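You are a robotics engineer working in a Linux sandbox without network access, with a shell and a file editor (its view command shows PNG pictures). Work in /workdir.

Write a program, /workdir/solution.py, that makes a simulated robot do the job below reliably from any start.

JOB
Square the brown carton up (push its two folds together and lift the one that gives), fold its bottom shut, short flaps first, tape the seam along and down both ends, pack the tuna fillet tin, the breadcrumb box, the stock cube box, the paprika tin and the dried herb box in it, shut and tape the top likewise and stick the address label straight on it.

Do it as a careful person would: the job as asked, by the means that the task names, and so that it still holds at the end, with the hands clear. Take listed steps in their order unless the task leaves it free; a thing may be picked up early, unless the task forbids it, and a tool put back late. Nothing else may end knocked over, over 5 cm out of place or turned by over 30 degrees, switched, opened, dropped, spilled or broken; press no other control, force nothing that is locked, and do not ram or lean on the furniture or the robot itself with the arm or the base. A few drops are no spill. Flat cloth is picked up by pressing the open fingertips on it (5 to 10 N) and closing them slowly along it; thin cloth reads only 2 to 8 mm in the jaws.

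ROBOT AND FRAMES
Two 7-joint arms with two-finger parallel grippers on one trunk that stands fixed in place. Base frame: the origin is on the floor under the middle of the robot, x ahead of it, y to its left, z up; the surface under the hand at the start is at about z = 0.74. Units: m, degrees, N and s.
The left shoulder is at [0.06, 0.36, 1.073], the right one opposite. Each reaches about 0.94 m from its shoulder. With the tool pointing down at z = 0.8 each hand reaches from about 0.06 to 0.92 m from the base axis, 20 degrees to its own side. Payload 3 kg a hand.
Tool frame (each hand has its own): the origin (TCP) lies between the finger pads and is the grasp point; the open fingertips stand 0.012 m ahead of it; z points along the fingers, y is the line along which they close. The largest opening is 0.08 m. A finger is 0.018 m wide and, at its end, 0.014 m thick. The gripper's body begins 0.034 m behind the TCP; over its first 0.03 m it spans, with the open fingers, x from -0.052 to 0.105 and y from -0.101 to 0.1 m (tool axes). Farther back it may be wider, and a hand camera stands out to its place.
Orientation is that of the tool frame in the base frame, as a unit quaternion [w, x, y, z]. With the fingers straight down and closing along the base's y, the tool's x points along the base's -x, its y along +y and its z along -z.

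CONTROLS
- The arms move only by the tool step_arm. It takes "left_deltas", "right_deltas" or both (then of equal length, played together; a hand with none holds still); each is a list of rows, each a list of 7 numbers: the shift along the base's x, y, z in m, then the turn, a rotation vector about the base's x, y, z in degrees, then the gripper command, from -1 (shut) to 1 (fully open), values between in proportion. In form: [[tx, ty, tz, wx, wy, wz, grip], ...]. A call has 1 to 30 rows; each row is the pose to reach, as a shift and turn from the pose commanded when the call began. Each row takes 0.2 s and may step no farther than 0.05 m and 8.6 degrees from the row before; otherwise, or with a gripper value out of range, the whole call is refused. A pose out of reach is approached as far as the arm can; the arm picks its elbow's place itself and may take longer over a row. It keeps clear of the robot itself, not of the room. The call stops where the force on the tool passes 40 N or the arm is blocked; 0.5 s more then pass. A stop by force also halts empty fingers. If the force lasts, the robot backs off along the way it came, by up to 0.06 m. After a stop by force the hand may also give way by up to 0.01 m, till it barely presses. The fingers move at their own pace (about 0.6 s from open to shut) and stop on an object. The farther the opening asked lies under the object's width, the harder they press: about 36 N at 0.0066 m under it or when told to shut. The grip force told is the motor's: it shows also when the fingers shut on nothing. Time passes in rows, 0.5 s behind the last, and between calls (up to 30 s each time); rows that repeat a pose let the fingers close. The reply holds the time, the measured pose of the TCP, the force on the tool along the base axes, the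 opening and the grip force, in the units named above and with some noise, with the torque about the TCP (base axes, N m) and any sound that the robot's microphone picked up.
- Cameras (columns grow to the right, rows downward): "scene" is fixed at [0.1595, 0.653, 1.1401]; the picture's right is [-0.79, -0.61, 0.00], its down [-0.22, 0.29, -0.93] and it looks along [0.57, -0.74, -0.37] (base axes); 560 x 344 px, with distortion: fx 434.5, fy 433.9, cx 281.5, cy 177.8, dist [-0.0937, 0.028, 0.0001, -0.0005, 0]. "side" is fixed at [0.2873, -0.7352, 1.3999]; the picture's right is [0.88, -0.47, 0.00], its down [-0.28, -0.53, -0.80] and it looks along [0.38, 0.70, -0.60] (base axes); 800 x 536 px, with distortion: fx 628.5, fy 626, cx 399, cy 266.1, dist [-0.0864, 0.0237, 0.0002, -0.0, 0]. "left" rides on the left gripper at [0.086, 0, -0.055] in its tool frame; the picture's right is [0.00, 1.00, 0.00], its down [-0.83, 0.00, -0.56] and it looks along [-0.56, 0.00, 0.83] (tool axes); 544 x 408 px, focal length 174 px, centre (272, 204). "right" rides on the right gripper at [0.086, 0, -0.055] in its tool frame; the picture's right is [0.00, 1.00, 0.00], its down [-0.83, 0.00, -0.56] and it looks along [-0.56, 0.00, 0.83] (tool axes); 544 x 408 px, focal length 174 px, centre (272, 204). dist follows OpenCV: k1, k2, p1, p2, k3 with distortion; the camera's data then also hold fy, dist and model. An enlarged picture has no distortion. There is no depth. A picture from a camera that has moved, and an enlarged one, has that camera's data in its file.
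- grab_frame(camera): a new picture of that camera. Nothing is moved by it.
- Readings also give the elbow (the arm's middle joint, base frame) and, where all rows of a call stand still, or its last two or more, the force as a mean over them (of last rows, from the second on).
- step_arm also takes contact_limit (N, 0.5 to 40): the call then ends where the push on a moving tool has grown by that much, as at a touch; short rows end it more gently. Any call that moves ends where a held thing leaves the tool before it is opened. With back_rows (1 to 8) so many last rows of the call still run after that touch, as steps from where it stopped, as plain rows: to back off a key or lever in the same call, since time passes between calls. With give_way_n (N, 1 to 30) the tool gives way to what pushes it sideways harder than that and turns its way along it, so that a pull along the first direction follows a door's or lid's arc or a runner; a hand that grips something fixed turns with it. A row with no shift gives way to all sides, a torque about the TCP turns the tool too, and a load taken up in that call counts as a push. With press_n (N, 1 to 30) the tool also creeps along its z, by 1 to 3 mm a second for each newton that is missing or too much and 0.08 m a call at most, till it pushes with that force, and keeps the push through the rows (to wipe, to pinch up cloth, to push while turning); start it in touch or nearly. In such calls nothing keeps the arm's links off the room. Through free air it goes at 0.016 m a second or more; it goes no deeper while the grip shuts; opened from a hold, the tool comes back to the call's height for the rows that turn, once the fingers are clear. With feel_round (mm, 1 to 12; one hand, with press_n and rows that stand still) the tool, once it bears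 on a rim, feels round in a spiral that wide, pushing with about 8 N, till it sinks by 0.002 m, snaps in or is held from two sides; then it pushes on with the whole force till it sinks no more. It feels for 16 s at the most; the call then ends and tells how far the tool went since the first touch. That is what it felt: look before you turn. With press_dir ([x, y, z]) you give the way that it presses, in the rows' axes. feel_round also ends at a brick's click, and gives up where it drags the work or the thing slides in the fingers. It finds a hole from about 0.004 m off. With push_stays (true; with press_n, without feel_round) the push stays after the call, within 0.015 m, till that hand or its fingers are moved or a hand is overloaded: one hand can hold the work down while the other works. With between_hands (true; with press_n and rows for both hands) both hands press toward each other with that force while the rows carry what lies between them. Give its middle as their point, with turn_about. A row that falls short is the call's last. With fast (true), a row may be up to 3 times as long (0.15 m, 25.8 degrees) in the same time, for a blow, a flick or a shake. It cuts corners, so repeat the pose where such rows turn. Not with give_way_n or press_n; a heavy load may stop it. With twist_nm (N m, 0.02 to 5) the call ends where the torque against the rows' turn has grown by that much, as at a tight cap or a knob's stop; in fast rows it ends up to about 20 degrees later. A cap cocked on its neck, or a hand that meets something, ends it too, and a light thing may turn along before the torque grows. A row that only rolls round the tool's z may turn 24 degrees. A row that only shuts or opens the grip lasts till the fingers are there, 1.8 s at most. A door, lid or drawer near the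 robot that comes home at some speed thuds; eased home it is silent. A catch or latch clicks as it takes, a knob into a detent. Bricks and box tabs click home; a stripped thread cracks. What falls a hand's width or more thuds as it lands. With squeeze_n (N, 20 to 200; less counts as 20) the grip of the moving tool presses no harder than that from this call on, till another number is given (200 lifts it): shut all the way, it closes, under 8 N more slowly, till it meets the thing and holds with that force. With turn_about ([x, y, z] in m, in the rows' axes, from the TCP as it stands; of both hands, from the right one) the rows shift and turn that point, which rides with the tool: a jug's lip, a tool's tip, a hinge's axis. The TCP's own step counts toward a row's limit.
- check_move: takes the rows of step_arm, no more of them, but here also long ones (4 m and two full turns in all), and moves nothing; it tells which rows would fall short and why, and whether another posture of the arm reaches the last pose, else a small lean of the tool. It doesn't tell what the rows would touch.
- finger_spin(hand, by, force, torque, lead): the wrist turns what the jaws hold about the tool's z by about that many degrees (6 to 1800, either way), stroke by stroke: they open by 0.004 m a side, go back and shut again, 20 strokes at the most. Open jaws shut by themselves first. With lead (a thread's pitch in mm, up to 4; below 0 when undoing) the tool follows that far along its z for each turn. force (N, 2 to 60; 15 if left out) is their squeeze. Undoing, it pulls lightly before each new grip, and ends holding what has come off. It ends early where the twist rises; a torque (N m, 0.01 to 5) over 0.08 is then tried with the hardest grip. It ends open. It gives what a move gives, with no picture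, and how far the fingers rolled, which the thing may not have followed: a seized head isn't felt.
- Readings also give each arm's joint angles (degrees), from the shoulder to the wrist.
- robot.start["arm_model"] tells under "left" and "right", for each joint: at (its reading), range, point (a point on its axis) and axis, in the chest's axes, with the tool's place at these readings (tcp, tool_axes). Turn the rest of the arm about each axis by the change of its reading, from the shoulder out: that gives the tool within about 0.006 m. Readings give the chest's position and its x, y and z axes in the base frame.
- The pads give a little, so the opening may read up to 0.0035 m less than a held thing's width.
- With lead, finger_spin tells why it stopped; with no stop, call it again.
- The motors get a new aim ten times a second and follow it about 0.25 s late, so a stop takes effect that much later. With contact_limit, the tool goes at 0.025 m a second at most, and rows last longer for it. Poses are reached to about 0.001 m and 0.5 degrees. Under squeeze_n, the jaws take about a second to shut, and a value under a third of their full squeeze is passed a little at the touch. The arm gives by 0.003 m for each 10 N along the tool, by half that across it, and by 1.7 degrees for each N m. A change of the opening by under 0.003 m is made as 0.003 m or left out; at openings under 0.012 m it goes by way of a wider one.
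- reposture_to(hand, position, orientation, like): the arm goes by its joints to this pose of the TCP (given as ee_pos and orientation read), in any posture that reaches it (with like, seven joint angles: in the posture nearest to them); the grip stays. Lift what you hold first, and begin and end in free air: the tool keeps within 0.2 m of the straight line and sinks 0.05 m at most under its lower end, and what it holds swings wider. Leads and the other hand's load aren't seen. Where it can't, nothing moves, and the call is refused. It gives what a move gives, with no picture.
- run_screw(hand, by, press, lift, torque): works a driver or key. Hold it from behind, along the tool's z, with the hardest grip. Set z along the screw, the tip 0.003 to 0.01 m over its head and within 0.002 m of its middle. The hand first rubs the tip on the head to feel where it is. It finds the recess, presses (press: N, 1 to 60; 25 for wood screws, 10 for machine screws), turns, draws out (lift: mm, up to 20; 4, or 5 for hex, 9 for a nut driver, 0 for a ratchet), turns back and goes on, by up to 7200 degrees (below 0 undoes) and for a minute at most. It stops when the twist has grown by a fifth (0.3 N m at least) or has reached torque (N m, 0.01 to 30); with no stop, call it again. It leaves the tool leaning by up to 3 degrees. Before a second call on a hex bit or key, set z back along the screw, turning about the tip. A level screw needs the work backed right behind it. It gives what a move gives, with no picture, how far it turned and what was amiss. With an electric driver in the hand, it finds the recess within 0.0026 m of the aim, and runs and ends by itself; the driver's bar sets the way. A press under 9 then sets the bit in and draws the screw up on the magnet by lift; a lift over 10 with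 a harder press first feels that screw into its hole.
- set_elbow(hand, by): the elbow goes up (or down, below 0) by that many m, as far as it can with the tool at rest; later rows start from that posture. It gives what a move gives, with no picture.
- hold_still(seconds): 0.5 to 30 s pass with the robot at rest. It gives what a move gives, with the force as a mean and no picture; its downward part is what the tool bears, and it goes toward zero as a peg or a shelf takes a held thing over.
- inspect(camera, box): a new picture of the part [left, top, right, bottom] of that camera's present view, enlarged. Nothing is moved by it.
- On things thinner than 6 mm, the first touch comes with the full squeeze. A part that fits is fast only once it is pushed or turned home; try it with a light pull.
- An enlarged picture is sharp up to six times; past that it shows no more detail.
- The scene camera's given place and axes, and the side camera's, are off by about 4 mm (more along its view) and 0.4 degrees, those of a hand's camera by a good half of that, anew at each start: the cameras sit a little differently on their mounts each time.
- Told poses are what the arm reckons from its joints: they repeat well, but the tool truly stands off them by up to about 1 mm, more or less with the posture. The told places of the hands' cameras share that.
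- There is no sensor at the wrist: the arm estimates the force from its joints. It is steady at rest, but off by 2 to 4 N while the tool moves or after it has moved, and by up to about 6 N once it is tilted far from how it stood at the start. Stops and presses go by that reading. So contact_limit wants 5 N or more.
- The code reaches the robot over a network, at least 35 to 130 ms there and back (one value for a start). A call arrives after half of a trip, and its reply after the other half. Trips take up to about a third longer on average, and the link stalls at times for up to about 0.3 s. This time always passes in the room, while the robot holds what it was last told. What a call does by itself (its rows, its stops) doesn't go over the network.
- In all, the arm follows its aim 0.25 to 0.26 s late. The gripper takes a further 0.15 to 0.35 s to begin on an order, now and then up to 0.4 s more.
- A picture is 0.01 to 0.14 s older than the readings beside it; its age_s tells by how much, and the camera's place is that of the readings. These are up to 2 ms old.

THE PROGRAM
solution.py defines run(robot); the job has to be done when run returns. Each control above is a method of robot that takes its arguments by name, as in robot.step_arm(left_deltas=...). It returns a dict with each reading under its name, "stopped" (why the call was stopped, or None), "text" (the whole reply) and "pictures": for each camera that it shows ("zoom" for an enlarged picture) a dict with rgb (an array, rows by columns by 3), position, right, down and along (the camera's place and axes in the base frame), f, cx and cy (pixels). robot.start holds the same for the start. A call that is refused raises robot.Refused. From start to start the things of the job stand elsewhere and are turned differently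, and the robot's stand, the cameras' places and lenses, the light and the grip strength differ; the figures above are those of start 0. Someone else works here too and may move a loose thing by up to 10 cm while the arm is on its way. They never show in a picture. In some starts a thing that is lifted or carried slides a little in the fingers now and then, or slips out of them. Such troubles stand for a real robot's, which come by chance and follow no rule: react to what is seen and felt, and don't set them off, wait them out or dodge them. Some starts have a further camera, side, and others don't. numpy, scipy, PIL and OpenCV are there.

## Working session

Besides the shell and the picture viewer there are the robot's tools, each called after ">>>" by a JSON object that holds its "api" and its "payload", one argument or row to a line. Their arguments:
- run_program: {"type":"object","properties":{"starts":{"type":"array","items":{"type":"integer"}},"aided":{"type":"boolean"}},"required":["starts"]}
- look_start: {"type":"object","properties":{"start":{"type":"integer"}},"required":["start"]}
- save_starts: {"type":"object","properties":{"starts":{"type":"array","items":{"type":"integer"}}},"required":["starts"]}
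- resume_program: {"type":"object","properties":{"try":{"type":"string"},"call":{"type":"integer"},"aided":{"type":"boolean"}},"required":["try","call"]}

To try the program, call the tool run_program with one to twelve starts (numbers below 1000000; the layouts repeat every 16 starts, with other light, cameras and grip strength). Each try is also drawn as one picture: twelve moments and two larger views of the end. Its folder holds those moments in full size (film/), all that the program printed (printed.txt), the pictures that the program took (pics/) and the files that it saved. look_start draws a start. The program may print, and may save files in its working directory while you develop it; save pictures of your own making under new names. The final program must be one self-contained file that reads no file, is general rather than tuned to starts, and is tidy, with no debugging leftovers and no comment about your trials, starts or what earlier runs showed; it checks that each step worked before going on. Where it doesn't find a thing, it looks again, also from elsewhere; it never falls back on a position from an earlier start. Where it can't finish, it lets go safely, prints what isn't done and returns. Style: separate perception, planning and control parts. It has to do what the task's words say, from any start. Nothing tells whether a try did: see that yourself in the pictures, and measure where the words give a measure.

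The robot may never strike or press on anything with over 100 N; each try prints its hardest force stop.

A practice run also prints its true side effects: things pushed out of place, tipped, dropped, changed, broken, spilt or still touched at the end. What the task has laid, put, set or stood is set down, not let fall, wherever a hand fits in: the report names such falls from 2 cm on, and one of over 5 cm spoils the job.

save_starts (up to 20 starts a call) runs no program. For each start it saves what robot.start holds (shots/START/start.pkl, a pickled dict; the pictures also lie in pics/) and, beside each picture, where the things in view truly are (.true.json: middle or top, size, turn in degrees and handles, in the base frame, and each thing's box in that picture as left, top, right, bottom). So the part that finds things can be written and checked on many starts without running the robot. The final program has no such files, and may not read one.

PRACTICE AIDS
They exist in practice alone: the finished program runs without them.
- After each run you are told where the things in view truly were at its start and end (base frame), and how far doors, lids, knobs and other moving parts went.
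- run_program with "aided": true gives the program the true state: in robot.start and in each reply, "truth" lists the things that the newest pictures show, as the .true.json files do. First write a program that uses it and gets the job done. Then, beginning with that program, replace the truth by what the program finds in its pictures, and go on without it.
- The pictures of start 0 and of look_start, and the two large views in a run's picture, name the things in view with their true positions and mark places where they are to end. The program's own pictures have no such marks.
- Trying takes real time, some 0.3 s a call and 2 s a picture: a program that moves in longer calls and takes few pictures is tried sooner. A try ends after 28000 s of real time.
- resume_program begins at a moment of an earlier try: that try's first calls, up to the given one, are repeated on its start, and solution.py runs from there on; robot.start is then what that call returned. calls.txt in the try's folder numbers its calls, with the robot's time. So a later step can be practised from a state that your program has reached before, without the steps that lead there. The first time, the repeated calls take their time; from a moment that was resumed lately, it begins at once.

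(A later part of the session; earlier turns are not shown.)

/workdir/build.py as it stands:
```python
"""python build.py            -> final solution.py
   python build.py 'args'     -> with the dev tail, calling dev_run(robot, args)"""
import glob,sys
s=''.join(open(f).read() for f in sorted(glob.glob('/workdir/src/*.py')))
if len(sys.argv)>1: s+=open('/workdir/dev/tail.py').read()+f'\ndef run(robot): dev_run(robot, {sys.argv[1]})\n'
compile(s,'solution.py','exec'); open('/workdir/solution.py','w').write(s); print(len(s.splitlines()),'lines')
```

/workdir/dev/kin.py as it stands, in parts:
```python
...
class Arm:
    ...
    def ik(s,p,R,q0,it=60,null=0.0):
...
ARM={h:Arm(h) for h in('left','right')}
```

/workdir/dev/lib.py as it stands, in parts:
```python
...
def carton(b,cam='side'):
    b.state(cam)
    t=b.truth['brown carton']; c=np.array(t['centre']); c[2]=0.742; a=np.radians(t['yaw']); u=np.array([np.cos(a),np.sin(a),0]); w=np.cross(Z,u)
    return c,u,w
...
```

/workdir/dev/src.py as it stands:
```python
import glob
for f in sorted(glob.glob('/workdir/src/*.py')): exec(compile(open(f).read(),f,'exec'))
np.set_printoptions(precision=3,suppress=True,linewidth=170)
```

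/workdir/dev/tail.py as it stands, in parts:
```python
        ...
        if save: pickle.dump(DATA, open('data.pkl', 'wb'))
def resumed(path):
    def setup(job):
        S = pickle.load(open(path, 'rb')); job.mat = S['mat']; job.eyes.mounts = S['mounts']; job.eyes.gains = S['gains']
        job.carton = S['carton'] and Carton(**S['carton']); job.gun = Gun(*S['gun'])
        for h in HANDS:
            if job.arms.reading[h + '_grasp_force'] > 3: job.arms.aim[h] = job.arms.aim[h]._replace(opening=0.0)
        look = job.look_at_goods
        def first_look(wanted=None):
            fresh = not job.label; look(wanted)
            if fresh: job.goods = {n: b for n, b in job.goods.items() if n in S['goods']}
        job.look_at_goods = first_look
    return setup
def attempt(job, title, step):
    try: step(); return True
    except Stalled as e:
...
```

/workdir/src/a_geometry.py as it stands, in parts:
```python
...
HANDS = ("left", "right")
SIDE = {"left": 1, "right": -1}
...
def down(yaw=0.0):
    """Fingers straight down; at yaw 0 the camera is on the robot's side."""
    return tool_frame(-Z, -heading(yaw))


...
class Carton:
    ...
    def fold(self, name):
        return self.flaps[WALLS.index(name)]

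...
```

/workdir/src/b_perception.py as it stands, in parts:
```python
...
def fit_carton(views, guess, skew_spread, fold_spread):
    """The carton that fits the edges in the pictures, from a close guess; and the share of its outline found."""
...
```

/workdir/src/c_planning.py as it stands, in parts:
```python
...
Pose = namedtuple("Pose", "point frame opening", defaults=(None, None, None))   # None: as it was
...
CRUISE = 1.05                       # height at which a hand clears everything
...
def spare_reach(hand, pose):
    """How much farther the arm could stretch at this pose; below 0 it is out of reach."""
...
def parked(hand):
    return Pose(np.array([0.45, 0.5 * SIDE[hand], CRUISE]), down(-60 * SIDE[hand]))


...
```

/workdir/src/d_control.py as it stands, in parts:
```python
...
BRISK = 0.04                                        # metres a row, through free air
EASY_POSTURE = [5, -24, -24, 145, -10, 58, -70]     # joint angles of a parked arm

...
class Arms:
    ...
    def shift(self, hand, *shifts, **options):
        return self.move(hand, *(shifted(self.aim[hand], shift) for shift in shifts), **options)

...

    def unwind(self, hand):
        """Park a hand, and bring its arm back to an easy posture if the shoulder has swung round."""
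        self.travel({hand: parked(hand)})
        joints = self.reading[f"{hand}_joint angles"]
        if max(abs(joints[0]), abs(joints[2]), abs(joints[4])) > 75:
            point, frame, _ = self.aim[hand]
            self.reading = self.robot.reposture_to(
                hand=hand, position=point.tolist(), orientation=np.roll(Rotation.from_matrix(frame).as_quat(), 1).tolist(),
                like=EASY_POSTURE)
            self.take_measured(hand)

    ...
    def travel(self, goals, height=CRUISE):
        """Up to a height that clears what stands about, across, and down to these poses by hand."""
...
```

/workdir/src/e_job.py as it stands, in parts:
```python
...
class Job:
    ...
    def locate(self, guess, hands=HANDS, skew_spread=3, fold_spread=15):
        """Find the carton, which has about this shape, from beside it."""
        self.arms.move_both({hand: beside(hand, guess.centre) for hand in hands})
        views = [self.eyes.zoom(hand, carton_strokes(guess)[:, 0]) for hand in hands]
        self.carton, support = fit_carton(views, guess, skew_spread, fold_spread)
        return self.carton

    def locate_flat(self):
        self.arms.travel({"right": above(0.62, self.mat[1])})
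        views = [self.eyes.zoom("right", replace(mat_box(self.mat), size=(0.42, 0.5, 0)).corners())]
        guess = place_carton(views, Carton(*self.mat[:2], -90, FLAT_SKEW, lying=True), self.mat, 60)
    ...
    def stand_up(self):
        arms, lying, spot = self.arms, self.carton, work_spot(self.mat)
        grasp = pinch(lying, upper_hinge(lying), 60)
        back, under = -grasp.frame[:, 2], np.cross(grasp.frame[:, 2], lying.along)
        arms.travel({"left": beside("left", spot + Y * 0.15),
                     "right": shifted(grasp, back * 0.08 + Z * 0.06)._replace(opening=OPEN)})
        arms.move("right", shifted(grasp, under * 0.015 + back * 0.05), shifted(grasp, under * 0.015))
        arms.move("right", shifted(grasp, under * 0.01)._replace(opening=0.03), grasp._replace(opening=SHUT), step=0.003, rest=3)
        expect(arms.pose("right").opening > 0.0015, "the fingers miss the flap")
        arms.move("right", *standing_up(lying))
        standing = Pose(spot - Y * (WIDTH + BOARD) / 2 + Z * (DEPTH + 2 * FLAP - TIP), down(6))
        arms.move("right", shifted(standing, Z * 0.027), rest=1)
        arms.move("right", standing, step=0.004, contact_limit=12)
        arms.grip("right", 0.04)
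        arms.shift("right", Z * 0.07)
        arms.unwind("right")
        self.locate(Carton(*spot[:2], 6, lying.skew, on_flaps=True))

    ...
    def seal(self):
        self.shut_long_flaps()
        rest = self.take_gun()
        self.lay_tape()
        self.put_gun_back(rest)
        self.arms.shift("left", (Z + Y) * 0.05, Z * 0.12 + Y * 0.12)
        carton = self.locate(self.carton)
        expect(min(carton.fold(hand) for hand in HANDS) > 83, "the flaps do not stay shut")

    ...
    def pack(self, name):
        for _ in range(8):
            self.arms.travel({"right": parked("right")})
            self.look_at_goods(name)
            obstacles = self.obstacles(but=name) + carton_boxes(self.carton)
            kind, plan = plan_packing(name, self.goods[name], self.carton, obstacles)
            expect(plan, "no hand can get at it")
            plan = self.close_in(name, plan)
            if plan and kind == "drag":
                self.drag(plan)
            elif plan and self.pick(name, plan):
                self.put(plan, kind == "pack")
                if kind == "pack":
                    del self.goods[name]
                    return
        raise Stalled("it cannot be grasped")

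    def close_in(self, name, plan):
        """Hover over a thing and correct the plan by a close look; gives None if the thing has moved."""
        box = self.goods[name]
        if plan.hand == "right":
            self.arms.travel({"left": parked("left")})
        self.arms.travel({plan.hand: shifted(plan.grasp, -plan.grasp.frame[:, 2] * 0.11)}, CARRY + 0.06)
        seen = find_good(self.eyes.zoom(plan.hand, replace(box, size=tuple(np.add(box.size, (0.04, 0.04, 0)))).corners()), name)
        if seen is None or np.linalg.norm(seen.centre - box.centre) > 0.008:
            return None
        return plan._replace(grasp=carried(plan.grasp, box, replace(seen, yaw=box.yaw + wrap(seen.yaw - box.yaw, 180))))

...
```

```bash
cd /workdir; grep -E "==|LOCATE|out of reach|stopped|unwind" runs/067_start14/printed.txt | sed -E 's/ +/ /g; s/0\././g' | cut -c1-190; grep -E "roll|start_strip|lay_tape" runs/067_start14/printed.txt | sed -E 's/ +/ /g; s/0\././g; s/ q[-0-9,]+//; s/heard: //' | cut -c1-90 | awk 'NR%1==0' | head -70
```

```text
== 2 stand the carton on end [0] t=79.7 real 0
 [6] stand_up R p[ .638 -.392 .985] F[ 1 -1 1] o3 q-112,-68,86,113,69,85,-50 stopped in row 6 (right hand): the force on the tool changed by as much as was asked; the 
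 LOCATE [15] seen (.6490,-.3162) yaw 6.3 skew 75.8 flaps [ 2 0 1 -1] | true (.6500,-.3160) yaw 6.0 skew 75.2 flaps [0 0 0 0]
== 3 fold the bottom's short flaps [15] t=108.0 real 29
 LOCATE [18] seen (.6502,-.3169) yaw 6.0 skew 75.2 flaps [ 1 0 1 -1] | true (.6500,-.3160) yaw 6.0 skew 75.2 flaps [0 0 0 0]
 LOCATE [25] seen (.6494,-.3150) yaw 5.8 skew 76.8 flaps [ 1 -42 1 -42] | true (.6485,-.3140) yaw 6.0 skew 76.8 flaps [ 0 -44 0 -43]
 LOCATE [33] seen (.6469,-.3281) yaw .5 skew 86.3 flaps [ 1 -47 60 -37] | true (.6455,-.3295) yaw -1.0 skew 87.2 flaps [ 0 -44 62 -43]
 LOCATE [41] seen (.6491,-.3313) yaw -.1 skew 87.3 flaps [ 60 -43 60 -41] | true (.6485,-.3305) yaw .0 skew 87.3 flaps [ 62 -44 62 -43]
== 4 shut and tape the bottom [41] t=157.1 real 76
 LOCATE [54] seen (.6467,-.3375) yaw .4 skew 9.4 flaps [90 86 90 90] | true (.6460,-.3365) yaw .0 skew 9.4 flaps [90 90 90 90]
 LOCATE [117] seen (.6462,-.3314) yaw .3 skew 9.3 flaps [95 81 92 81] | true (.6460,-.3305) yaw .0 skew 9.3 flaps [90 90 90 90]
== 5 turn the carton over [117] t=295.3 real 305
 LOCATE [134] seen (.6410,-.3159) yaw .4 skew 89.4 flaps [ 1 0 1 -1] | true (.6405,-.3155) yaw .0 skew 89.7 flaps [0 1 0 0]
== 6 spread the top's long flaps [134] t=34.3 real 353
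 LOCATE [142] seen (.6410,-.3154) yaw .3 skew 89.5 flaps [ 1 -86 1 -85] | true (.6405,-.3150) yaw .0 skew 89.7 flaps [ 0 -86 0 -84]
== 7 pack the tuna fillet tin [142] t=357.5 real 370
== 8 pack the breadcrumb box [157] t=39.0 real 396
== 9 pack the stock cube box [172] t=423.5 real 424
== 10 pack the paprika tin [196] t=481.1 real 477
== 11 pack the dried herb box [211] t=513.0 real 511
== 12 fold the top's short flaps [244] t=584.0 real 609
 LOCATE [247] seen (.6410,-.3153) yaw .2 skew 89.5 flaps [ 1 -86 1 -85] | true (.6405,-.3150) yaw .0 skew 89.7 flaps [ 0 -86 0 -84]
 LOCATE [255] seen (.6333,-.3146) yaw 1.0 skew 89.5 flaps [ 2 -86 59 -84] | true (.6320,-.3140) yaw 1.0 skew 89.7 flaps [ 0 -85 61 -84]
 [256] fold_short_flaps R p[ .728 -.325 .983] F[1 0 1] o0 q-131,-42,121,94,42,68,-112 right hand out of reach, approached as far as the arm can: row 6 (row 6: the arm would meet the other ar
STALLED fold the top's short flaps a pose was out of reach
 [63] lay_tape R p[ .6 -.507 1.12 ] F[ 1 -2 -7] o22 
 [64] lay_tape R p[ .802 -.335 1.054] F[ 1 -1 -8] o22 
 [65] roll R p[ .794 -.335 1.053] F[ 2 -2 -7] o22 
 [66] roll R p[ .791 -.335 1.053] F[ 2 -1 -8] o22 
 [67] roll R p[ .789 -.334 1.053] F[ 1 -2 -7] o22 
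 [68] roll R p[ .788 -.335 1.054] F[ 3 -1 -7] o22 
 [69] roll R p[ .786 -.335 1.054] F[ 3 -2 -7] o22 
 [70] roll R p[ .785 -.335 1.054] F[ 5 -2 -7] o22 
 [71] roll R p[ .783 -.335 1.054] F[ 6 -2 -8] o22 rip 
 [72] roll R p[ .704 -.335 1.105] F[ 3 -2 -7] o22 
 [73] roll R p[ .704 -.335 1.102] F[ 1 -3 -7] o22 
 [74] roll R p[ .704 -.335 1.101] F[ 2 -2 -8] o22 
 [75] roll R p[ .704 -.334 1.099] F[ 1 -2 -3] o22 rip 
 [76] roll R p[ .692 -.335 1.099] F[ 2 -2 -1] o22 
 [77] roll R p[ .68 -.335 1.099] F[ 3 -2 1] o22 rip 
 [78] roll R p[ .67 -.334 1.098] F[ 3 -2 0] o22 
 [79] roll R p[ .657 -.335 1.098] F[ 3 -2 -1] o22 rip 
 [80] roll R p[ .646 -.335 1.098] F[ 3 -2 0] o22 rip 
 [81] roll R p[ .634 -.335 1.098] F[ 3 -2 0] o22 
 [82] roll R p[ .623 -.335 1.099] F[ 3 -2 -2] o22 rip 
 [83] lay_tape L p[ .577 -.229 .968] F[ 2 -2 -2] o60 
 [84] lay_tape L p[ .666 -.28 .929] F[ 2 0 -1] o60 
 [85] lay_tape L p[ .666 -.281 .925] F[-3 0 14] o60 
 [86] roll R p[ .595 -.335 1.094] F[ 2 -1 -1] o22 rip 
 [87] roll R p[ .568 -.334 1.088] F[ 3 0 -3] o22 
 [88] roll R p[ .542 -.335 1.08 ] F[ 2 -2 -3] o22 rip 
 [89] roll R p[ .516 -.335 1.072] F[ 1 -2 -1] o22 rip 
 [90] roll R p[ .491 -.335 1.063] F[ 2 -2 -1] o22 rip 
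 [91] roll R p[ .48 -.335 1.063] F[ 2 -2 -2] o22 
 [92] roll R p[ .467 -.335 1.062] F[ 3 -2 -1] o22 rip 
 [93] roll R p[ .456 -.335 1.062] F[ 3 -1 -1] o22 
 [94] roll R p[ .445 -.334 1.063] F[ 1 -2 -2] o22 rip 
 [95] roll R p[ .434 -.335 1.062] F[ 2 0 -1] o22 rip 
 [96] roll R p[ .421 -.335 1.063] F[ 2 -2 -2] o22 
 [97] roll R p[ .389 -.335 1.036] F[ 2 -2 -6] o22 
 [98] roll R p[ .396 -.334 1.036] F[ 2 -2 -8] o22 
 [99] roll R p[ .398 -.335 1.036] F[ 2 -1 -7] o22 
 [100] roll R p[ .4 -.335 1.036] F[ 3 -2 -8] o22 
 [101] roll R p[ .403 -.334 1.036] F[ 1 -1 -8] o22 
 [102] roll R p[ .404 -.335 1.036] F[-2 -2 -6] o22 rip 
 [103] roll R p[ .405 -.335 1.011] F[-2 -2 -6] o22 rip 
 [104] roll R p[ .415 -.335 1.019] F[ 0 -2 -7] o22 
 [105] roll R p[ .426 -.334 1.026] F[-1 -2 -7] o22 
 [106] roll R p[ .437 -.335 1.032] F[-3 -3 -8] o22 snap 
 [107] roll R p[ .393 -.335 1.032] F[ 1 -2 -7] o22 
 [108] lay_tape R p[ .392 -.504 1.152] F[ 3 -2 -8] o22 
```

View /workdir/runs/067_start14/film.png

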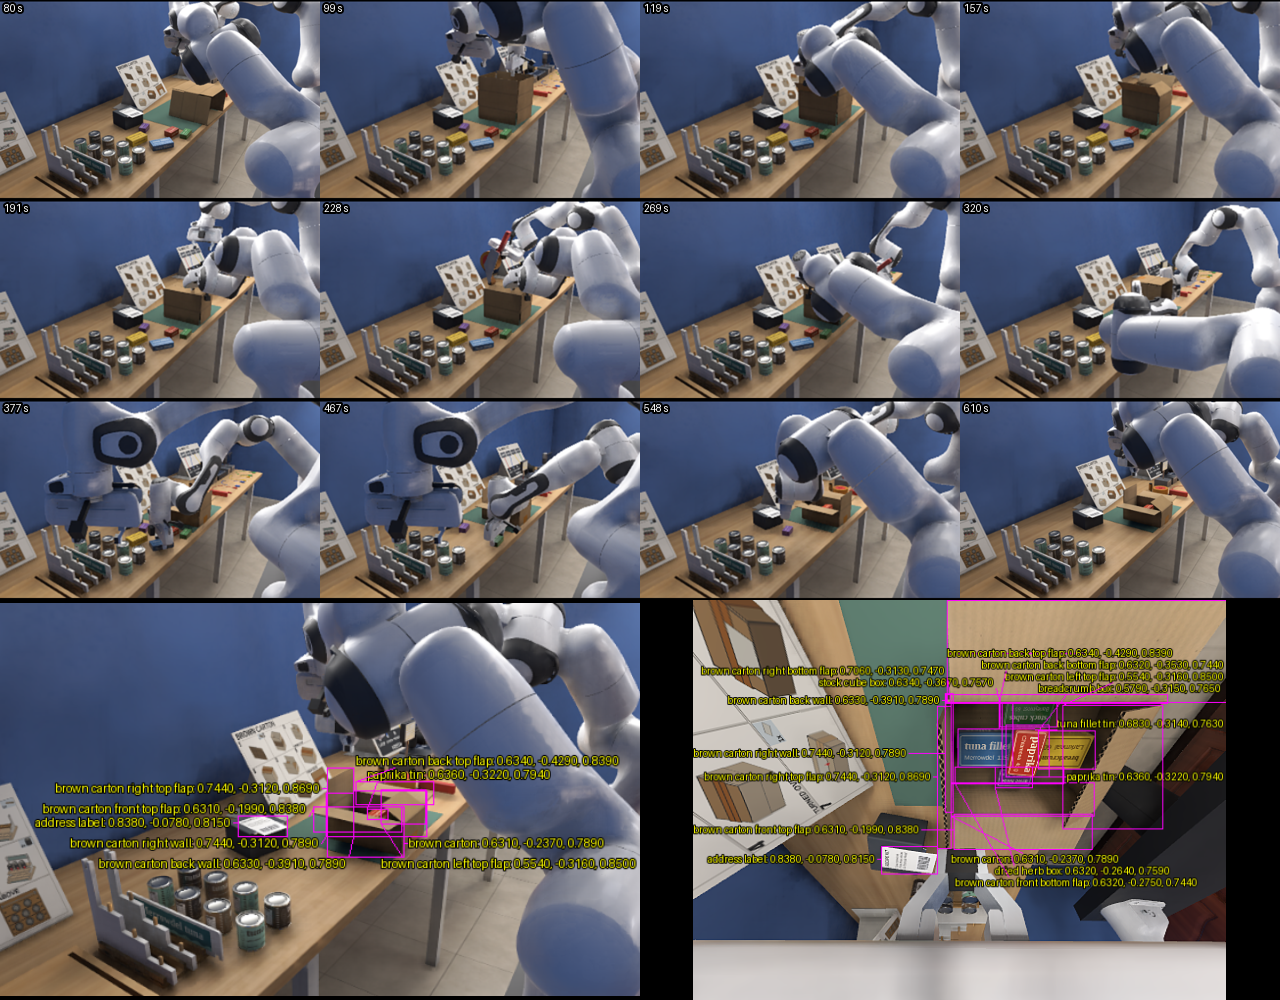

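```bash
cd /workdir; cat > dev/pr.sh <<'E'
#!/bin/bash
# pr.sh run from to [width] : compact log lines
awk -v a=$2 -v b=$3 '{ if (match($0,/\[[0-9]+\]/)) n=substr($0,RSTART+1,RLENGTH-2)+0; if (n>=a && n<=b) print }' /workdir/runs/$1*/printed.txt | sed -E 's/ +/ /g; s/\[ /[/g; s/([^0-9])0\./\1./g' | cut -c1-${4:-200}
E
dev/pr.sh 067 1 13 130; dev/pr.sh 067 42 62 130;  dev/pr.sh 067 108 133 150; dev/pr.sh 067 172 229 100 | grep -vE "put|pick"
```

```text
 [1] stand_up L p[.639 .004 1.11 ] F[2 0 0] o80 q-20,27,58,94,-7,60,-55 R p[.446 -.425 1.025] F[1 -5 2] o80 q-53,-55,58,171,132,36
 [2] stand_up R p[.508 -.427 .911] F[1 -4 1] o80 q-85,-64,97,161,159,54,-193 
 [3] stand_up R p[.515 -.428 .924] F[1 -4 1] o6 q-84,-64,95,160,156,53,-191 
 [4] stand_up R p[.687 -.433 1.016] F[0 1 0] o3 q-124,-58,94,100,59,82,-128 
 [5] stand_up R p[.638 -.391 .997] F[1 0 0] o3 q-112,-67,85,112,67,86,-50 
 [6] stand_up R p[.638 -.392 .985] F[1 -1 1] o3 q-112,-68,86,113,69,85,-50 stopped in row 6 (right hand): the force on the tool ch
 [7] stand_up R p[.638 -.392 .985] F[1 -1 1] o40 q-112,-68,86,113,69,85,-50 
 [8] stand_up R p[.638 -.392 1.054] F[0 -1 1] o40 q-112,-65,80,108,64,91,-49 
 [9] stand_up R p[.45 -.499 1.05 ] F[2 0 0] o40 q-96,-59,64,140,51,81,-120 
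 [10] stand_up R p[.45 -.5 1.05] F[1 0 0] o40 q5,-24,-23,145,-10,58,-71 
 [11] locate L p[.638 -.145 1.11 ] F[2 0 1] o80 q7,43,48,68,-18,67,-42 R p[.639 -.485 1.111] F[0 0 0] o80 q10,11,-30,100,25,79,-11
 [42] shut_long_flaps R p[.647 -.371 .965] F[0 0 2] o80 q6,14,-8,117,2,49,-93 
 [43] shut_long_flaps R p[.647 -.371 .92 ] F[0 0 2] o80 q9,18,-10,119,4,44,-94 
 [44] fold_long_flap L p[.653 -.184 .934] F[1 0 0] o60 q0,62,54,83,-11,27,-58 
 [45] fold_long_flap L p[.653 -.298 .929] F[1 3 7] o60 q23,75,48,48,-12,38,-54 
 [46] shut_long_flaps R p[.647 -.521 1.04 ] F[1 1 0] o80 q-1,12,-15,108,4,61,-108 
 [47] fold_long_flap R p[.696 -.477 .936] F[2 0 -1] o60 q-16,36,-7,90,46,80,-132 
 [48] fold_long_flap R p[.696 -.364 .928] F[2 -3 4] o60 q-7,31,-4,100,50,70,-129 
 [49] shut_long_flaps R p[.696 -.363 .925] F[0 -5 9] o60 q-7,31,-4,100,50,70,-129 
 [50] shut_long_flaps L p[.578 -.329 .929] F[3 3 1] o60 q59,54,-9,75,-8,8,19 
 [51] shut_long_flaps L p[.578 -.33 .925] F[3 3 7] o60 q59,55,-9,75,-8,7,19 
 [52] shut_long_flaps R p[.695 -.441 1.001] F[1 0 -2] o60 q-13,29,-7,93,45,81,-126 
 [53] locate R p[.649 -.502 1.11 ] F[1 0 -1] o80 q-8,13,-12,96,21,79,-116 
 LOCATE [54] seen (.6467,-.3375) yaw .4 skew 90.4 flaps [90 86 90 90] | true (.6460,-.3365) yaw .0 skew 90.4 flaps [90 90 90 90]
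 [55] search R p[.66 -.709 1.051] F[0 0 1] o80 q-7,30,-30,83,15,71,-39 
 [57] take_gun R p[.657 -.753 .916] F[0 0 -1] o50 q-12,42,-28,84,21,59,-45 
 [59] take_gun R p[.667 -.753 .811] F[1 1 1] o50 q-15,53,-24,81,24,51,-46 
 [60] take_gun R p[.668 -.753 .767] F[1 -1 1] o50 q-16,58,-22,79,25,48,-46 
 [61] take_gun R p[.667 -.752 .767] F[2 -1 2] o22 q-16,58,-22,79,24,48,-46 
 [62] take_gun R p[.666 -.753 1.016] F[1 0 -4] o22 q-13,38,-28,75,17,71,-42 
 [108] lay_tape R p[.392 -.504 1.152] F[3 -2 -8] o22 q-16,2,-37,125,53,130,0 
 [109] put_gun_back R p[.667 -.754 .895] F[0 0 -4] o22 q-17,44,-21,82,17,57,-43 
 [110] put_gun_back R p[.667 -.753 .786] F[0 -1 -4] o22 q-19,54,-18,81,19,48,-44 
 [111] put_gun_back R p[.668 -.753 .767] F[0 0 0] o22 q-20,57,-17,80,20,47,-44 
 [112] put_gun_back R p[.667 -.753 .767] F[0 0 1] o50 q-19,57,-17,79,19,47,-44 
 [113] put_gun_back R p[.668 -.753 1.016] F[0 -1 1] o50 q-16,37,-23,76,14,70,-41 
 [114] seal L p[.666 -.16 1.035] F[2 -1 -1] o60 q-4,53,58,82,-7,36,-57 
 [115] locate L p[.646 -.167 1.11 ] F[2 -2 0] o80 q13,46,45,60,-18,69,-42 R p[.647 -.506 1.11 ] F[0 1 1] o80 q-16,12,-4,96,20,79,-116 
 LOCATE [117] seen (.6462,-.3314) yaw .3 skew 90.3 flaps [95 81 92 81] | true (.6460,-.3305) yaw .0 skew 90.3 flaps [90 90 90 90]
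== 5 turn the carton over [117] t=295.3 real 305
 [118] turn_quarter L p[.618 -.211 .888] F[1 1 -1] o60 q-7,93,79,95,14,-18,23 R p[.619 -.45 .888] F[2 -3 -1] o60 q-22,33,-7,114,77,85,-21 
 [119] turn_quarter L p[.619 -.221 .861] F[2 1 0] o60 q-5,97,79,91,12,-17,22 R p[.619 -.44 .861] F[1 -2 -2] o60 q-22,36,-6,114,78,83,-24 
 [120] turn_quarter L p[.62 -.238 .861] F[1 8 0] o60 q-1,97,79,87,12,-17,23 R p[.618 -.425 .861] F[3 -10 -3] o60 q-20,35,-5,116,79,82,-24 
 [121] turn_quarter L p[.648 -.222 .906] F[0 8 2] o60 q12,69,41,63,44,50,112 R p[.646 -.409 .906] F[2 -8 -3] o60 q-14,47,-11,85,56,107,77 
 [122] turn_quarter L p[.648 -.222 .892] F[-1 9 1] o60 q12,71,41,62,44,49,111 R p[.647 -.409 .892] F[3 -7 -3] o60 q-14,48,-10,84,56,106,76 
 [123] turn_quarter L p[.646 -.209 .882] F[0 0 2] o60 q10,70,41,65,45,49,109 R p[.647 -.421 .882] F[1 0 -2] o60 q-15,51,-10,82,55,107,76 
 [124] turn_quarter L p[.646 -.175 .961] F[0 0 1] o60 q4,58,43,76,47,50,111 R p[.647 -.455 .962] F[2 0 -4] o60 q-18,45,-11,79,54,114,81 
 [125] turn_quarter L p[.627 -.205 .894] F[2 0 0] o60 q-5,99,70,88,-43,-26,48 R p[.627 -.425 .894] F[1 -2 -1] o60 q-25,35,-2,117,86,89,-53 
 [126] turn_quarter L p[.629 -.223 .894] F[1 8 -2] o60 q-1,99,70,83,-44,-26,52 R p[.627 -.409 .894] F[1 -11 -3] o60 q-24,34,-1,118,88,87,-54 
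 [127] turn_quarter L p[.679 -.223 .878] F[0 7 0] o60 q4,81,60,65,11,29,99 R p[.678 -.409 .879] F[3 -9 -1] o60 q-16,45,-6,90,59,91,49 
 [128] turn_quarter L p[.68 -.222 .823] F[0 8 0] o60 q8,86,58,59,15,30,93 R p[.678 -.409 .823] F[2 -7 -2] o60 q-16,52,-6,87,60,89,46 
 [129] turn_quarter L p[.678 -.21 .812] F[0 0 0] o60 q7,84,55,62,20,30,89 R p[.678 -.42 .812] F[2 0 -1] o60 q-17,54,-6,84,59,90,46 
 [130] turn_quarter L p[.677 -.175 .891] F[1 0 0] o60 q-2,72,57,77,23,28,91 R p[.678 -.456 .891] F[2 0 -3] o60 q-18,47,-8,84,58,97,50 
 [131] locate L p[.645 -.149 1.075] F[1 0 0] o80 q-4,52,64,75,-28,58,-9 R p[.645 -.481 1.075] F[2 1 0] o80 q-19,14,0,100,26,78,-88 
 [132] locate L p[.638 -.145 1.11 ] F[2 0 -1] o80 q-1,52,67,68,-35,70,-35 R p[.639 -.485 1.111] F[1 0 0] o80 q-20,10,2,100,19,77,-114 
== 9 pack the stock cube box [172] t=423.5 real 424
 [173] pack R p[.45 -.5 1.051] F[1 0 1] o62 q-66,-31,44,144,24,61,-99 
 [174] search L p[.68 -.028 1.05 ] F[0 0 0] o80 q2,45,48,68,-33,80,47 
 [176] close_in L p[.548 -.064 .869] F[0 -1 1] o0 q-26,62,63,116,-53,21,-29 
 [178] drag L p[.547 -.131 .784] F[1 -1 0] o0 q-11,72,55,102,-54,19,-31 
 [179] drag L p[.546 -.131 .779] F[-1 1 5] o0 q-11,73,54,102,-55,18,-31 
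 [180] drag L p[.548 -.05 .779] F[0 -2 6] o0 q-23,70,55,113,-55,17,-36 
 [181] drag L p[.551 .009 .867] F[0 0 0] o0 q-39,62,66,123,-49,24,-41 
 [182] pack R p[.45 -.5 1.05] F[1 1 1] o62 q-66,-30,44,144,23,61,-99 
 [183] search L p[.68 -.028 1.05 ] F[2 -2 -1] o80 q2,45,48,68,-32,80,46 
 [185] close_in L p[.449 .5 1.05 ] F[1 -1 1] o80 q-52,-25,30,144,15,59,-92 
 [186] close_in R p[.55 -.046 .873] F[0 0 0] o80 q-85,-51,111,116,59,59,-8 
== 10 pack the paprika tin [196] t=481.1 real 477
 [197] pack R p[.45 -.5 1.05] F[0 0 1] o78 q-81,-40,56,142,35,67,-108 
 [198] search L p[.68 -.028 1.05 ] F[2 -1 0] o80 q2,45,49,68,-33,80,47 
 [200] close_in L p[.45 .5 1.05] F[1 -1 1] o80 q-53,-26,32,145,15,58,-92 
 [201] close_in R p[.614 -.096 .879] F[0 0 0] o56 q-90,-76,97,108,79,80,80 
== 11 pack the dried herb box [211] t=513.0 real 511
 [212] pack R p[.451 -.501 1.05 ] F[0 0 2] o52 q-83,-42,58,142,37,68,-110 
 [213] search L p[.68 -.028 1.05 ] F[1 -2 0] o80 q2,46,49,68,-34,80,47 
 [215] close_in L p[.714 -.02 .872] F[1 0 -3] o0 q-11,56,43,95,-67,14,9 
 [217] drag L p[.76 -.064 .786] F[1 1 -2] o0 q0,74,40,72,-64,17,1 
 [218] drag L p[.761 -.065 .783] F[2 2 5] o0 q0,75,40,71,-64,16,1 
 [219] drag L p[.72 -.041 .783] F[5 -2 5] o0 q-1,66,33,84,-70,8,14 
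 [220] drag L p[.676 .002 .867] F[2 -1 -2] o0 q-9,48,36,105,-69,6,17 
 [221] pack R p[.451 -.5 1.051] F[0 1 0] o52 q-83,-42,57,142,37,68,-109 
 [222] search L p[.68 -.028 1.051] F[2 -1 0] o80 q3,44,46,69,-30,79,46 
 [224] close_in L p[.697 -.024 .884] F[0 0 -1] o0 q-2,47,37,97,-40,24,83 
 [226] drag L p[.729 -.056 .788] F[2 -1 -1] o0 q7,63,30,80,-41,23,81 
 [227] drag L p[.729 -.056 .783] F[0 2 5] o0 q7,64,30,79,-41,23,81 
 [228] drag L p[.708 -.044 .783] F[5 -1 3] o0 q6,60,28,87,-42,19,84 
 [229] drag L p[.678 -.014 .881] F[1 0 -2] o0 q-2,43,34,103,-37,20,82 
```

```bash
cd /workdir; tail -14 runs/067_start14/calls.txt | cut -c1-100; python - <<'E'
p='src/c_planning.py'; s=open(p).read()
s=s.replace("Pose(np.array([0.45, 0.5 * SIDE[hand], CRUISE]), down(-60 * SIDE[hand]))","Pose(np.array([0.62, 0.56 * SIDE[hand], CRUISE + 0.03]), down(-40 * SIDE[hand]))")
open(p,'w').write(s)
E
cd dev; python - <<'E'
import kin
from src import *
for h in HANDS:
    P=parked(h); A=kin.ARM[h]
    print(h,spare_reach(h,P),np.round(A.ik(P.point,P.frame,A.at)[0]))
E
```

```text
280 582.7 s step_arm
281 584.0 s step_arm
282 588.1 s step_arm
283 588.2 s inspect
284 588.3 s inspect
285 591.2 s step_arm
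286 598.4 s step_arm
287 600.7 s step_arm
288 603.9 s step_arm
289 605.1 s step_arm
290 606.9 s step_arm
291 607.0 s inspect
292 607.1 s inspect
293 609.9 s step_arm
left 0.1626837241483997 [ -4.   8. -17. 107.   3.  65. -61.]
right 0.1626837241483997 [ -1.   8. -20. 107.   3.  65. -62.]
```

```bash
cd /workdir; python - <<'E'
p='src/c_planning.py'; s=open(p).read()
s=s.replace("[0.62, 0.56 * SIDE[hand], CRUISE + 0.03]","[0.64, 0.62 * SIDE[hand], CRUISE + 0.03]")
open(p,'w').write(s)
p='src/d_control.py'; s=open(p).read()
s=s.replace("[5, -24, -24, 145, -10, 58, -70]     #","[0, 18, -25, 98, 8, 67, -58]         #")
s=s.replace("def unwind(self, hand):","def park(self, hand):").replace('"""Park a hand, and bring its arm back','"""Take a hand out of the way, and its arm back')
s=s.replace("if max(abs(joints[0]), abs(joints[2]), abs(joints[4])) > 75:","if joints[1] < 0 or max(abs(joints[0]), abs(joints[2]), abs(joints[4])) > 75:")
open(p,'w').write(s)
p='src/e_job.py'; s=open(p).read()
s=s.replace('arms.unwind("right")','arms.park("right")')
s=s.replace('self.arms.travel({"right": parked("right")})','self.arms.park("right")').replace('self.arms.travel({"left": parked("left")})','self.arms.park("left")')
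s=s.replace('arms.travel({"right": parked("right")})','arms.park("right")').replace('arms.travel({"left": parked("left")})','arms.park("left")')
s=s.replace('''        self.carton, support = fit_carton(views, guess, skew_spread, fold_spread)
        return self.carton

    def locate_flat''','''        self.carton, support = fit_carton(views, guess, skew_spread, fold_spread)
        if "left" in hands:
            self.arms.shift("left", Y * 0.1)
        return self.carton

    def locate_flat''')
s=s.replace("min(carton.fold(hand) for hand in HANDS) > 83","min(carton.fold(hand) for hand in HANDS) > 70")
open(p,'w').write(s)
p='dev/tail.py'; s=open(p).read()
s=s.replace("        job.look_at_goods = first_look\n","        job.look_at_goods = first_look\n        if park:\n            for h in HANDS: job.arms.park(h)\n").replace("def resumed(path):","def resumed(path, park=False):")
open(p,'w').write(s)
E
cd dev; python - <<'E'
import kin
from src import *
for h in HANDS:
    P=parked(h); A=kin.ARM[h]
    print(h,spare_reach(h,P),np.round(A.ik(P.point,P.frame,A.at)[0]))
E
cd ..; python build.py 'first=12,oracle=True,setup=resumed("/workdir/runs/067_start14/state12.pkl",True)'
```

```text
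left 0.12481462171722013 [ -8.  16. -19.  97.   5.  68. -68.]
right 0.12481462171722013 [ -5.  16. -22.  97.   6.  68. -68.]
1680 lines
```

>>> {"api": "resume_program", "payload": {
  "try": "067_start14",
  "call": 281,
  "aided": true
}}

```text
start 14: the program ran to its end; ended at 716 s after 62 calls; force stops 0; side effects: rk carton back top is still touched; rk carton front top is still touched; rk gun is still touched; picture: runs/068_start14/film.png
truly, at the start (base frame, m): brown carton middle [0.692, -0.336, 0.744], turned -90.0 degrees; tuna fillet tin middle [0.591, 0.018, 0.753], turned -126.0 degrees; brown carton inside top [0.652, -0.336, 0.82], turned -90.0 degrees; breadcrumb box middle [0.708, 0.046, 0.756], turned -103.0 degrees; stock cube box middle [0.546, -0.128, 0.752], turned -86.0 degrees; paprika tin middle [0.61, -0.102, 0.755], turned 83.0 degrees; dried herb box middle [0.75, -0.07, 0.753], turned -74.0 degrees; address label middle [0.838, -0.078, 0.815], turned -103.0 degrees; brown carton back bottom flap middle [0.609, -0.486, 0.753], turned to 0.0 degrees (shut 90.0, open 0.0); brown carton right bottom flap middle [0.613, -0.521, 0.746], turned to -0.0 degrees (shut 90.0, open 0.0); brown carton front bottom flap middle [0.608, -0.336, 0.744], turned to 0.0 degrees (shut 90.0, open 0.0); brown carton left bottom flap middle [0.612, -0.301, 0.75], turned to 0.0 degrees (shut 90.0, open 0.0); brown carton back wall middle [0.692, -0.486, 0.753], turned to 178.0 degrees (shut 90.0, open 0.0); brown carton right wall middle [0.693, -0.521, 0.746], turned to 2.0 degrees (shut 90.0, open 0.0); brown carton left wall middle [0.692, -0.301, 0.75], turned to 2.0 degrees (shut 90.0, open 0.0); stepped side middle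 [0.735, 0.41, 0.835], turned 0.0 degrees
truly, at the end (base frame, m): brown carton middle [0.641, -0.238, 0.789], turned 0.0 degrees; tuna fillet tin middle [0.693, -0.316, 0.763], turned 180.0 degrees; brown carton inside top [0.641, -0.315, 0.75], turned 0.0 degrees; breadcrumb box middle [0.586, -0.315, 0.765], turned 0.0 degrees; stock cube box middle [0.642, -0.367, 0.757], turned 0.0 degrees; paprika tin middle [0.645, -0.323, 0.794], turned 90.0 degrees; address label middle [0.838, -0.078, 0.815], turned -103.0 degrees; brown carton left top flap middle [0.567, -0.315, 0.831], turned to 89.7 degrees (shut 90.0, open 0.0); red tape gun middle [0.795, -0.311, 0.943], turned 37.0 degrees; brown carton left wall middle [0.529, -0.315, 0.789], turned to 90.3 degrees (shut 90.0, open 0.0); brown carton front top flap middle [0.641, -0.276, 0.835], turned to 90.0 degrees (shut 90.0, open 0.0); brown carton back top flap middle [0.641, -0.353, 0.835], turned to 90.0 degrees (shut 90.0, open 0.0); brown carton left bottom flap middle [0.567, -0.315, 0.747], turned to 89.7 degrees (shut 90.0, open 0.0); brown carton back wall middle [0.641, -0.391, 0.789], turned to 89.7 degrees (shut 90.0, open 0.0); brown carton front bottom flap middle [0.641, -0.276, 0.744], turned to 90.0 degrees (shut 90.0, open 0.0); brown carton back bottom flap middle [0.641, -0.353, 0.744], turned to 90.0 degrees (shut 90.0, open 0.0)
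truly, parts that move: brown carton back bottom flap turns from 90 (shut) to 0 (open) degrees: 0 at the start, -87 to 90.3 on the way, 90 at the end; brown carton right bottom flap turns from 90 (shut) to 0 (open) degrees: -0 at the start, -0 to 120 on the way, 89.7 at the end; brown carton front bottom flap turns from 90 (shut) to 0 (open) degrees: 0 at the start, -88.7 to 90.3 on the way, 90 at the end; brown carton left bottom flap turns from 90 (shut) to 0 (open) degrees: 0 at the start, 0 to 119.1 on the way, 89.7 at the end; brown carton back wall turns from 90 (shut) to 0 (open) degrees: 178 at the start, 89.6 to 178 on the way, 89.7 at the end; brown carton right wall turns from 90 (shut) to 0 (open) degrees: 2 at the start, 2 to 90.4 on the way, 90.3 at the end; brown carton left wall turns from 90 (shut) to 0 (open) degrees: 2 at the start, 2 to 90.4 on the way, 90.3 at the end; brown carton back top flap turns from 90 (shut) to 0 (open) degrees: 0 at the start, -160 to 90.3 on the way, 90 at the end
_long_flap L p[ 0.643 -0.28   0.854] F[2 2 3] o60 q20,77,47,58,-10,29,-58 
  [33] shut_long_flaps R p[ 0.64  -0.504  0.966] F[0 0 1] o80 q-7,15,-7,115,3,50,-106 
  [34] fold_long_flap R p[ 0.69  -0.464  0.82 ] F[ 2  0 -1] o60 q-23,46,4,92,43,68,-136 
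  [35] fold_long_flap R p[ 0.69  -0.358  0.874] F[ 0 -3  2] o60 q-16,35,7,102,47,63,-130 
  [36] fold_long_flap R p[ 0.69  -0.347  0.853] F[ 1 -3  3] o60 q-16,37,8,102,47,60,-131 
  [37] shut_long_flaps R p[ 0.69  -0.346  0.851] F[ 0 -5 10] o60 q-16,38,8,102,48,60,-131 
  [38] shut_long_flaps L p[ 0.57  -0.311  0.855] F[ 3  1 -1] o60 q64,60,-14,78,11,-1,6 
  [39] shut_long_flaps L p[ 0.57  -0.311  0.851] F[2 1 6] o60 q64,61,-14,78,11,-2,6 
  [40] shut_long_flaps R p[ 0.689 -0.424  0.926] F[ 1  0 -1] o60 q-21,33,5,98,43,72,-129 
  [41] locate R p[ 0.639 -0.484  1.11 ] F[0 0 0] o80 q-18,10,0,100,20,77,-114 
   LOCATE [42] seen (0.6410,-0.3154) yaw 0.1 skew 89.6 flaps [90 90 90 90] | true (0.6410,-0.3145) yaw 0.0 skew 90.3 flaps [90 90 90 90]
  [43] search R p[ 0.659 -0.709  1.05 ] F[1 0 1] o80 q-17,28,-17,84,8,69,-35 
  [45] take_gun R p[ 0.657 -0.753  0.917] F[1 0 1] o50 q-20,40,-17,85,13,57,-42 
  [47] take_gun R p[ 0.667 -0.752  0.811] F[ 1 -1  0] o50 q-22,51,-14,82,15,48,-43 
  [48] take_gun R p[ 0.667 -0.752  0.766] F[0 0 1] o50 q-22,56,-13,80,15,45,-43 
  [49] take_gun R p[ 0.668 -0.753  0.766] F[1 0 1] o22 q-22,56,-13,80,15,45,-43 
  [50] take_gun R p[ 0.667 -0.753  1.016] F[ 0  0 -3] o22 q-21,36,-16,76,10,69,-40 
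  [51] lay_tape R p[ 0.6   -0.485  1.047] F[ 1 -2 -8] o22 q-22,31,-15,98,68,118,33 
  [52] lay_tape R p[ 0.796 -0.312  0.979] F[ 1 -2 -8] o22 q-11,59,-4,63,85,103,52 
  [53] roll R p[ 0.788 -0.313  0.98 ] F[ 1 -2 -7] o22 q-11,57,-4,66,85,103,50 
  [54] roll R p[ 0.786 -0.312  0.98 ] F[ 2 -1 -8] o22 q-11,57,-4,67,85,103,50 
  [55] roll R p[ 0.784 -0.312  0.98 ] F[ 2 -2 -7] o22 q-11,56,-4,68,85,103,50 
  [56] roll R p[ 0.782 -0.313  0.979] F[ 4 -2 -8] o22 q-11,56,-4,69,85,103,49 
  [57] roll R p[ 0.781 -0.313  0.98 ] F[ 5 -1 -7] o22 q-11,56,-4,70,85,103,48 
  [58] roll R p[ 0.779 -0.312  0.98 ] F[ 6 -2 -7] o22 q-11,55,-4,70,85,103,47 
  [59] roll R p[ 0.777 -0.313  0.98 ] F[ 6 -2 -6] o22 q-11,55,-4,71,85,103,47 
  [60] roll R p[ 0.775 -0.312  0.98 ] F[ 7 -2 -7] o22 q-11,54,-4,72,85,103,46 
  [61] roll R p[ 0.773 -0.313  0.98 ] F[ 6 -2 -8] o22 q-11,54,-4,72,84,103,46 
  [62] roll R p[ 0.772 -0.312  0.98 ] F[ 7 -2 -8] o22 q-11,54,-4,73,84,103,46 
STALLED shut and tape the top the tape does not take
```

```bash
cd /workdir; dev/pr.sh 068 1 32 120 | grep -E "LOCATE|reach|stopp|fold_long|shut_"; grep -n "def tape" -A45 dev/steps.py | head -90
```

```text
 LOCATE [9] seen (.6411,-.3154) yaw .2 skew 89.6 flaps [1 -86 1 -85] | true (.6405,-.3150) yaw .0 skew 89.7 flaps [0 -86
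 LOCATE [18] seen (.6347,-.3149) yaw .8 skew 89.5 flaps [1 -86 62 -84] | true (.6335,-.3140) yaw 1.0 skew 89.7 flaps [0 
 LOCATE [27] seen (.6411,-.3144) yaw .2 skew 89.5 flaps [61 -85 62 -84] | true (.6405,-.3140) yaw .0 skew 89.7 flaps [62
 [28] shut_long_flaps R p[.64 -.353 .891] F[0 0 1] o80 q4,20,-3,121,2,39,-91 
 [29] shut_long_flaps R p[.64 -.354 .847] F[1 0 2] o80 q3,25,-2,121,2,34,-91 
 [30] fold_long_flap L p[.641 -.164 .819] F[2 0 0] o60 q0,70,50,86,-11,18,-65 
 [31] fold_long_flap L p[.641 -.264 .879] F[2 2 3] o60 q15,72,48,65,-10,27,-57 
 [32] fold_long_flap L p[.643 -.28 .854] F[2 2 3] o60 q20,77,47,58,-10,29,-58 
138:def tapes(b,tag='',cam='scene',P=(0.66,-0.19,0.9),half=0.2):
139-    b.at(cam,np.array(P),half); T=b.truth; C=T.get('brown carton',{}); G=T.get('red tape gun',{})
140-    o={''.join(w[0].upper()+(w[1] if w in('back','bottom') else '') for w in k.split()[2:4]):t['now'] for k,t in T.items() if k.startswith('brown carton') and 'now' in t}
141-    print(b.n,tag,'FL',b.F('left'),'FR',b.F('right'),'TR',b.T('right'),'pR',b.pos('right'),'C',C.get('centre'),C.get('yaw'),C.get('tilt'),'G',G.get('centre'),G.get('tilt'),' '.join(f'{k}={v:g}' for k,v in sorted(o.items()) if abs(v)>0.5),(b.last['stopped'] or '')[:90],[l for l in b.last['text'].split('\n') if 'sound' in l.lower() or 'hear' in l.lower()])
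142-    for k,t in T.items():
143-        if ('tape' in k and 'gun' not in k) or 'strip' in k: print('     ',t)
144-def close_hold(b,m,a,hz,start,xl,xr,log=lambda t:None):
145-    s=np.cross(Z,a); P=np.array([m[0],m[1],hz+0.012])-s*0.04; R=frame(-Z,x=-s)
146-    b.mv('right',(P+Z*0.1,R,0.08),(P+Z*0.04,)); b.mv('right',(P-Z*0.001,),v=0.008,hold=1); log('held')
147-    atl=long_flap(b,'left',m,a,hz,start,45,log)
148-    b.mv('right',(P+Z*0.12,),(P+Z*0.12-s*0.15,)); log('out')
149-    atr=long_flap(b,'right',m+a*xr,a,hz,start,45,log)
150-    b.mv('right',atr(96,0.06),v=0.004)
151-    b.mv('left',*[atl(t,0.06) for t in(75,60,45,30)],v=0.015)
152-    pt=np.radians(40); R=frame(a*np.sin(pt)-Z*np.cos(pt),y=s); P=np.array([m[0],m[1],hz+0.0035])+a*xl-R@np.array([0.009,0,0.012])
153-    b.mv('left',(b.cmd['left'][0]+s*0.05+Z*0.06+a*xl*1.3,),(P+Z*0.09+s*0.1+a*xl*0.3,R,0.04),(P+Z*0.07+s*0.01,)); log('over')
154-    b.mv('left',(P+Z*0.02,),(P-Z*0.008,),v=0.006,hold=1); log('both')
155-    b.mv('right',(b.cmd['right'][0]-s*0.08+Z*0.08,)); log('free')
156-def getgun(b):
157-    g=np.array([0.70,-0.551,0.766])
158-    b.mv('right',(g+Z*0.22+Y*0.1,down(0),0.05),(g+Z*0.15,),(g+Z*0.04,)); b.mv('right',(g,),v=0.01,hold=1)
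159-    b.mv('right',(None,None,0.0),hold=5)
160-    b.mv('right',(g+Z*0.25,))
161-def clamp_pose(P,a,side,roll,tilt=65,half=0.0785):
162-    s=np.cross(Z,a); o=s*side; t=np.radians(tilt)
163-    R=rot(s,roll)@frame(-Z*np.cos(t)-o*np.sin(t),x=Z)
164-    return P+o*half-R@np.array([0.009,0,0.012]),R
165-def quarter(b,P,Q,a,r0,lift,log=lambda t:None,pre=0.004,op=0.06,a2=None):
166-    a2=a if a2 is None else a2
167-    def go(f,**k): b.go([x+(op,) for x in f(1)],[x+(op,) for x in f(-1)],**k)
168-    go(lambda g:[clamp_pose(P+Z*0.08,a,g,r0,half=0.12),clamp_pose(P,a,g,r0,half=0.095)]); log('near')
169-    go(lambda g:[clamp_pose(P,a,g,r0,half=0.0785-pre)],v=0.005,hold=1); log('clamped')
170-    top=lambda f:np.r_[(P+f*(Q-P))[:2],lift]
171-    go(lambda g:[clamp_pose(top(i/6),unit(a+(a2-a)*i/6),g,r0+15*i,half=0.0785-pre) for i in range(7)],v=0.02,w=5); log('turned')
172-    go(lambda g:[clamp_pose(Q+Z*0.01,a2,g,r0+90,half=0.0785-pre)],v=0.02)
173-    go(lambda g:[clamp_pose(Q,a2,g,r0+90,half=0.0785-pre)],v=0.004,hold=1); log('down')
174-    go(lambda g:[clamp_pose(Q,a2,g,r0+90,half=0.09)],v=0.005)
175-    go(lambda g:[clamp_pose(Q+Z*0.08,a2,g,r0+90,half=0.125)]); log('free')
176-def close_slide(b,m,a,hz,start,log=lambda t:None):
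177-    s=np.cross(Z,a); P=np.array([m[0],m[1],hz+0.012])-s*0.04; R=frame(-Z,x=-s)
178-    b.mv('right',(P+Z*0.1,R,0.08),(P+Z*0.04,)); b.mv('right',(P-Z*0.001,),v=0.008,hold=1); log('held')
179-    atl=long_flap(b,'left',m,a,hz,start,45,log)
180-    b.mv('right',(P+Z*0.12,),(P+Z*0.12-s*0.15,))
181-    atr=long_flap(b,'right',m+a*0.05,a,hz,start,45,log)
182-    b.mv('right',atr(96,0.06),v=0.004)
183-    top=np.array([m[0],m[1],hz+0.00175]); R0=atl(90,0.06)[1]
```

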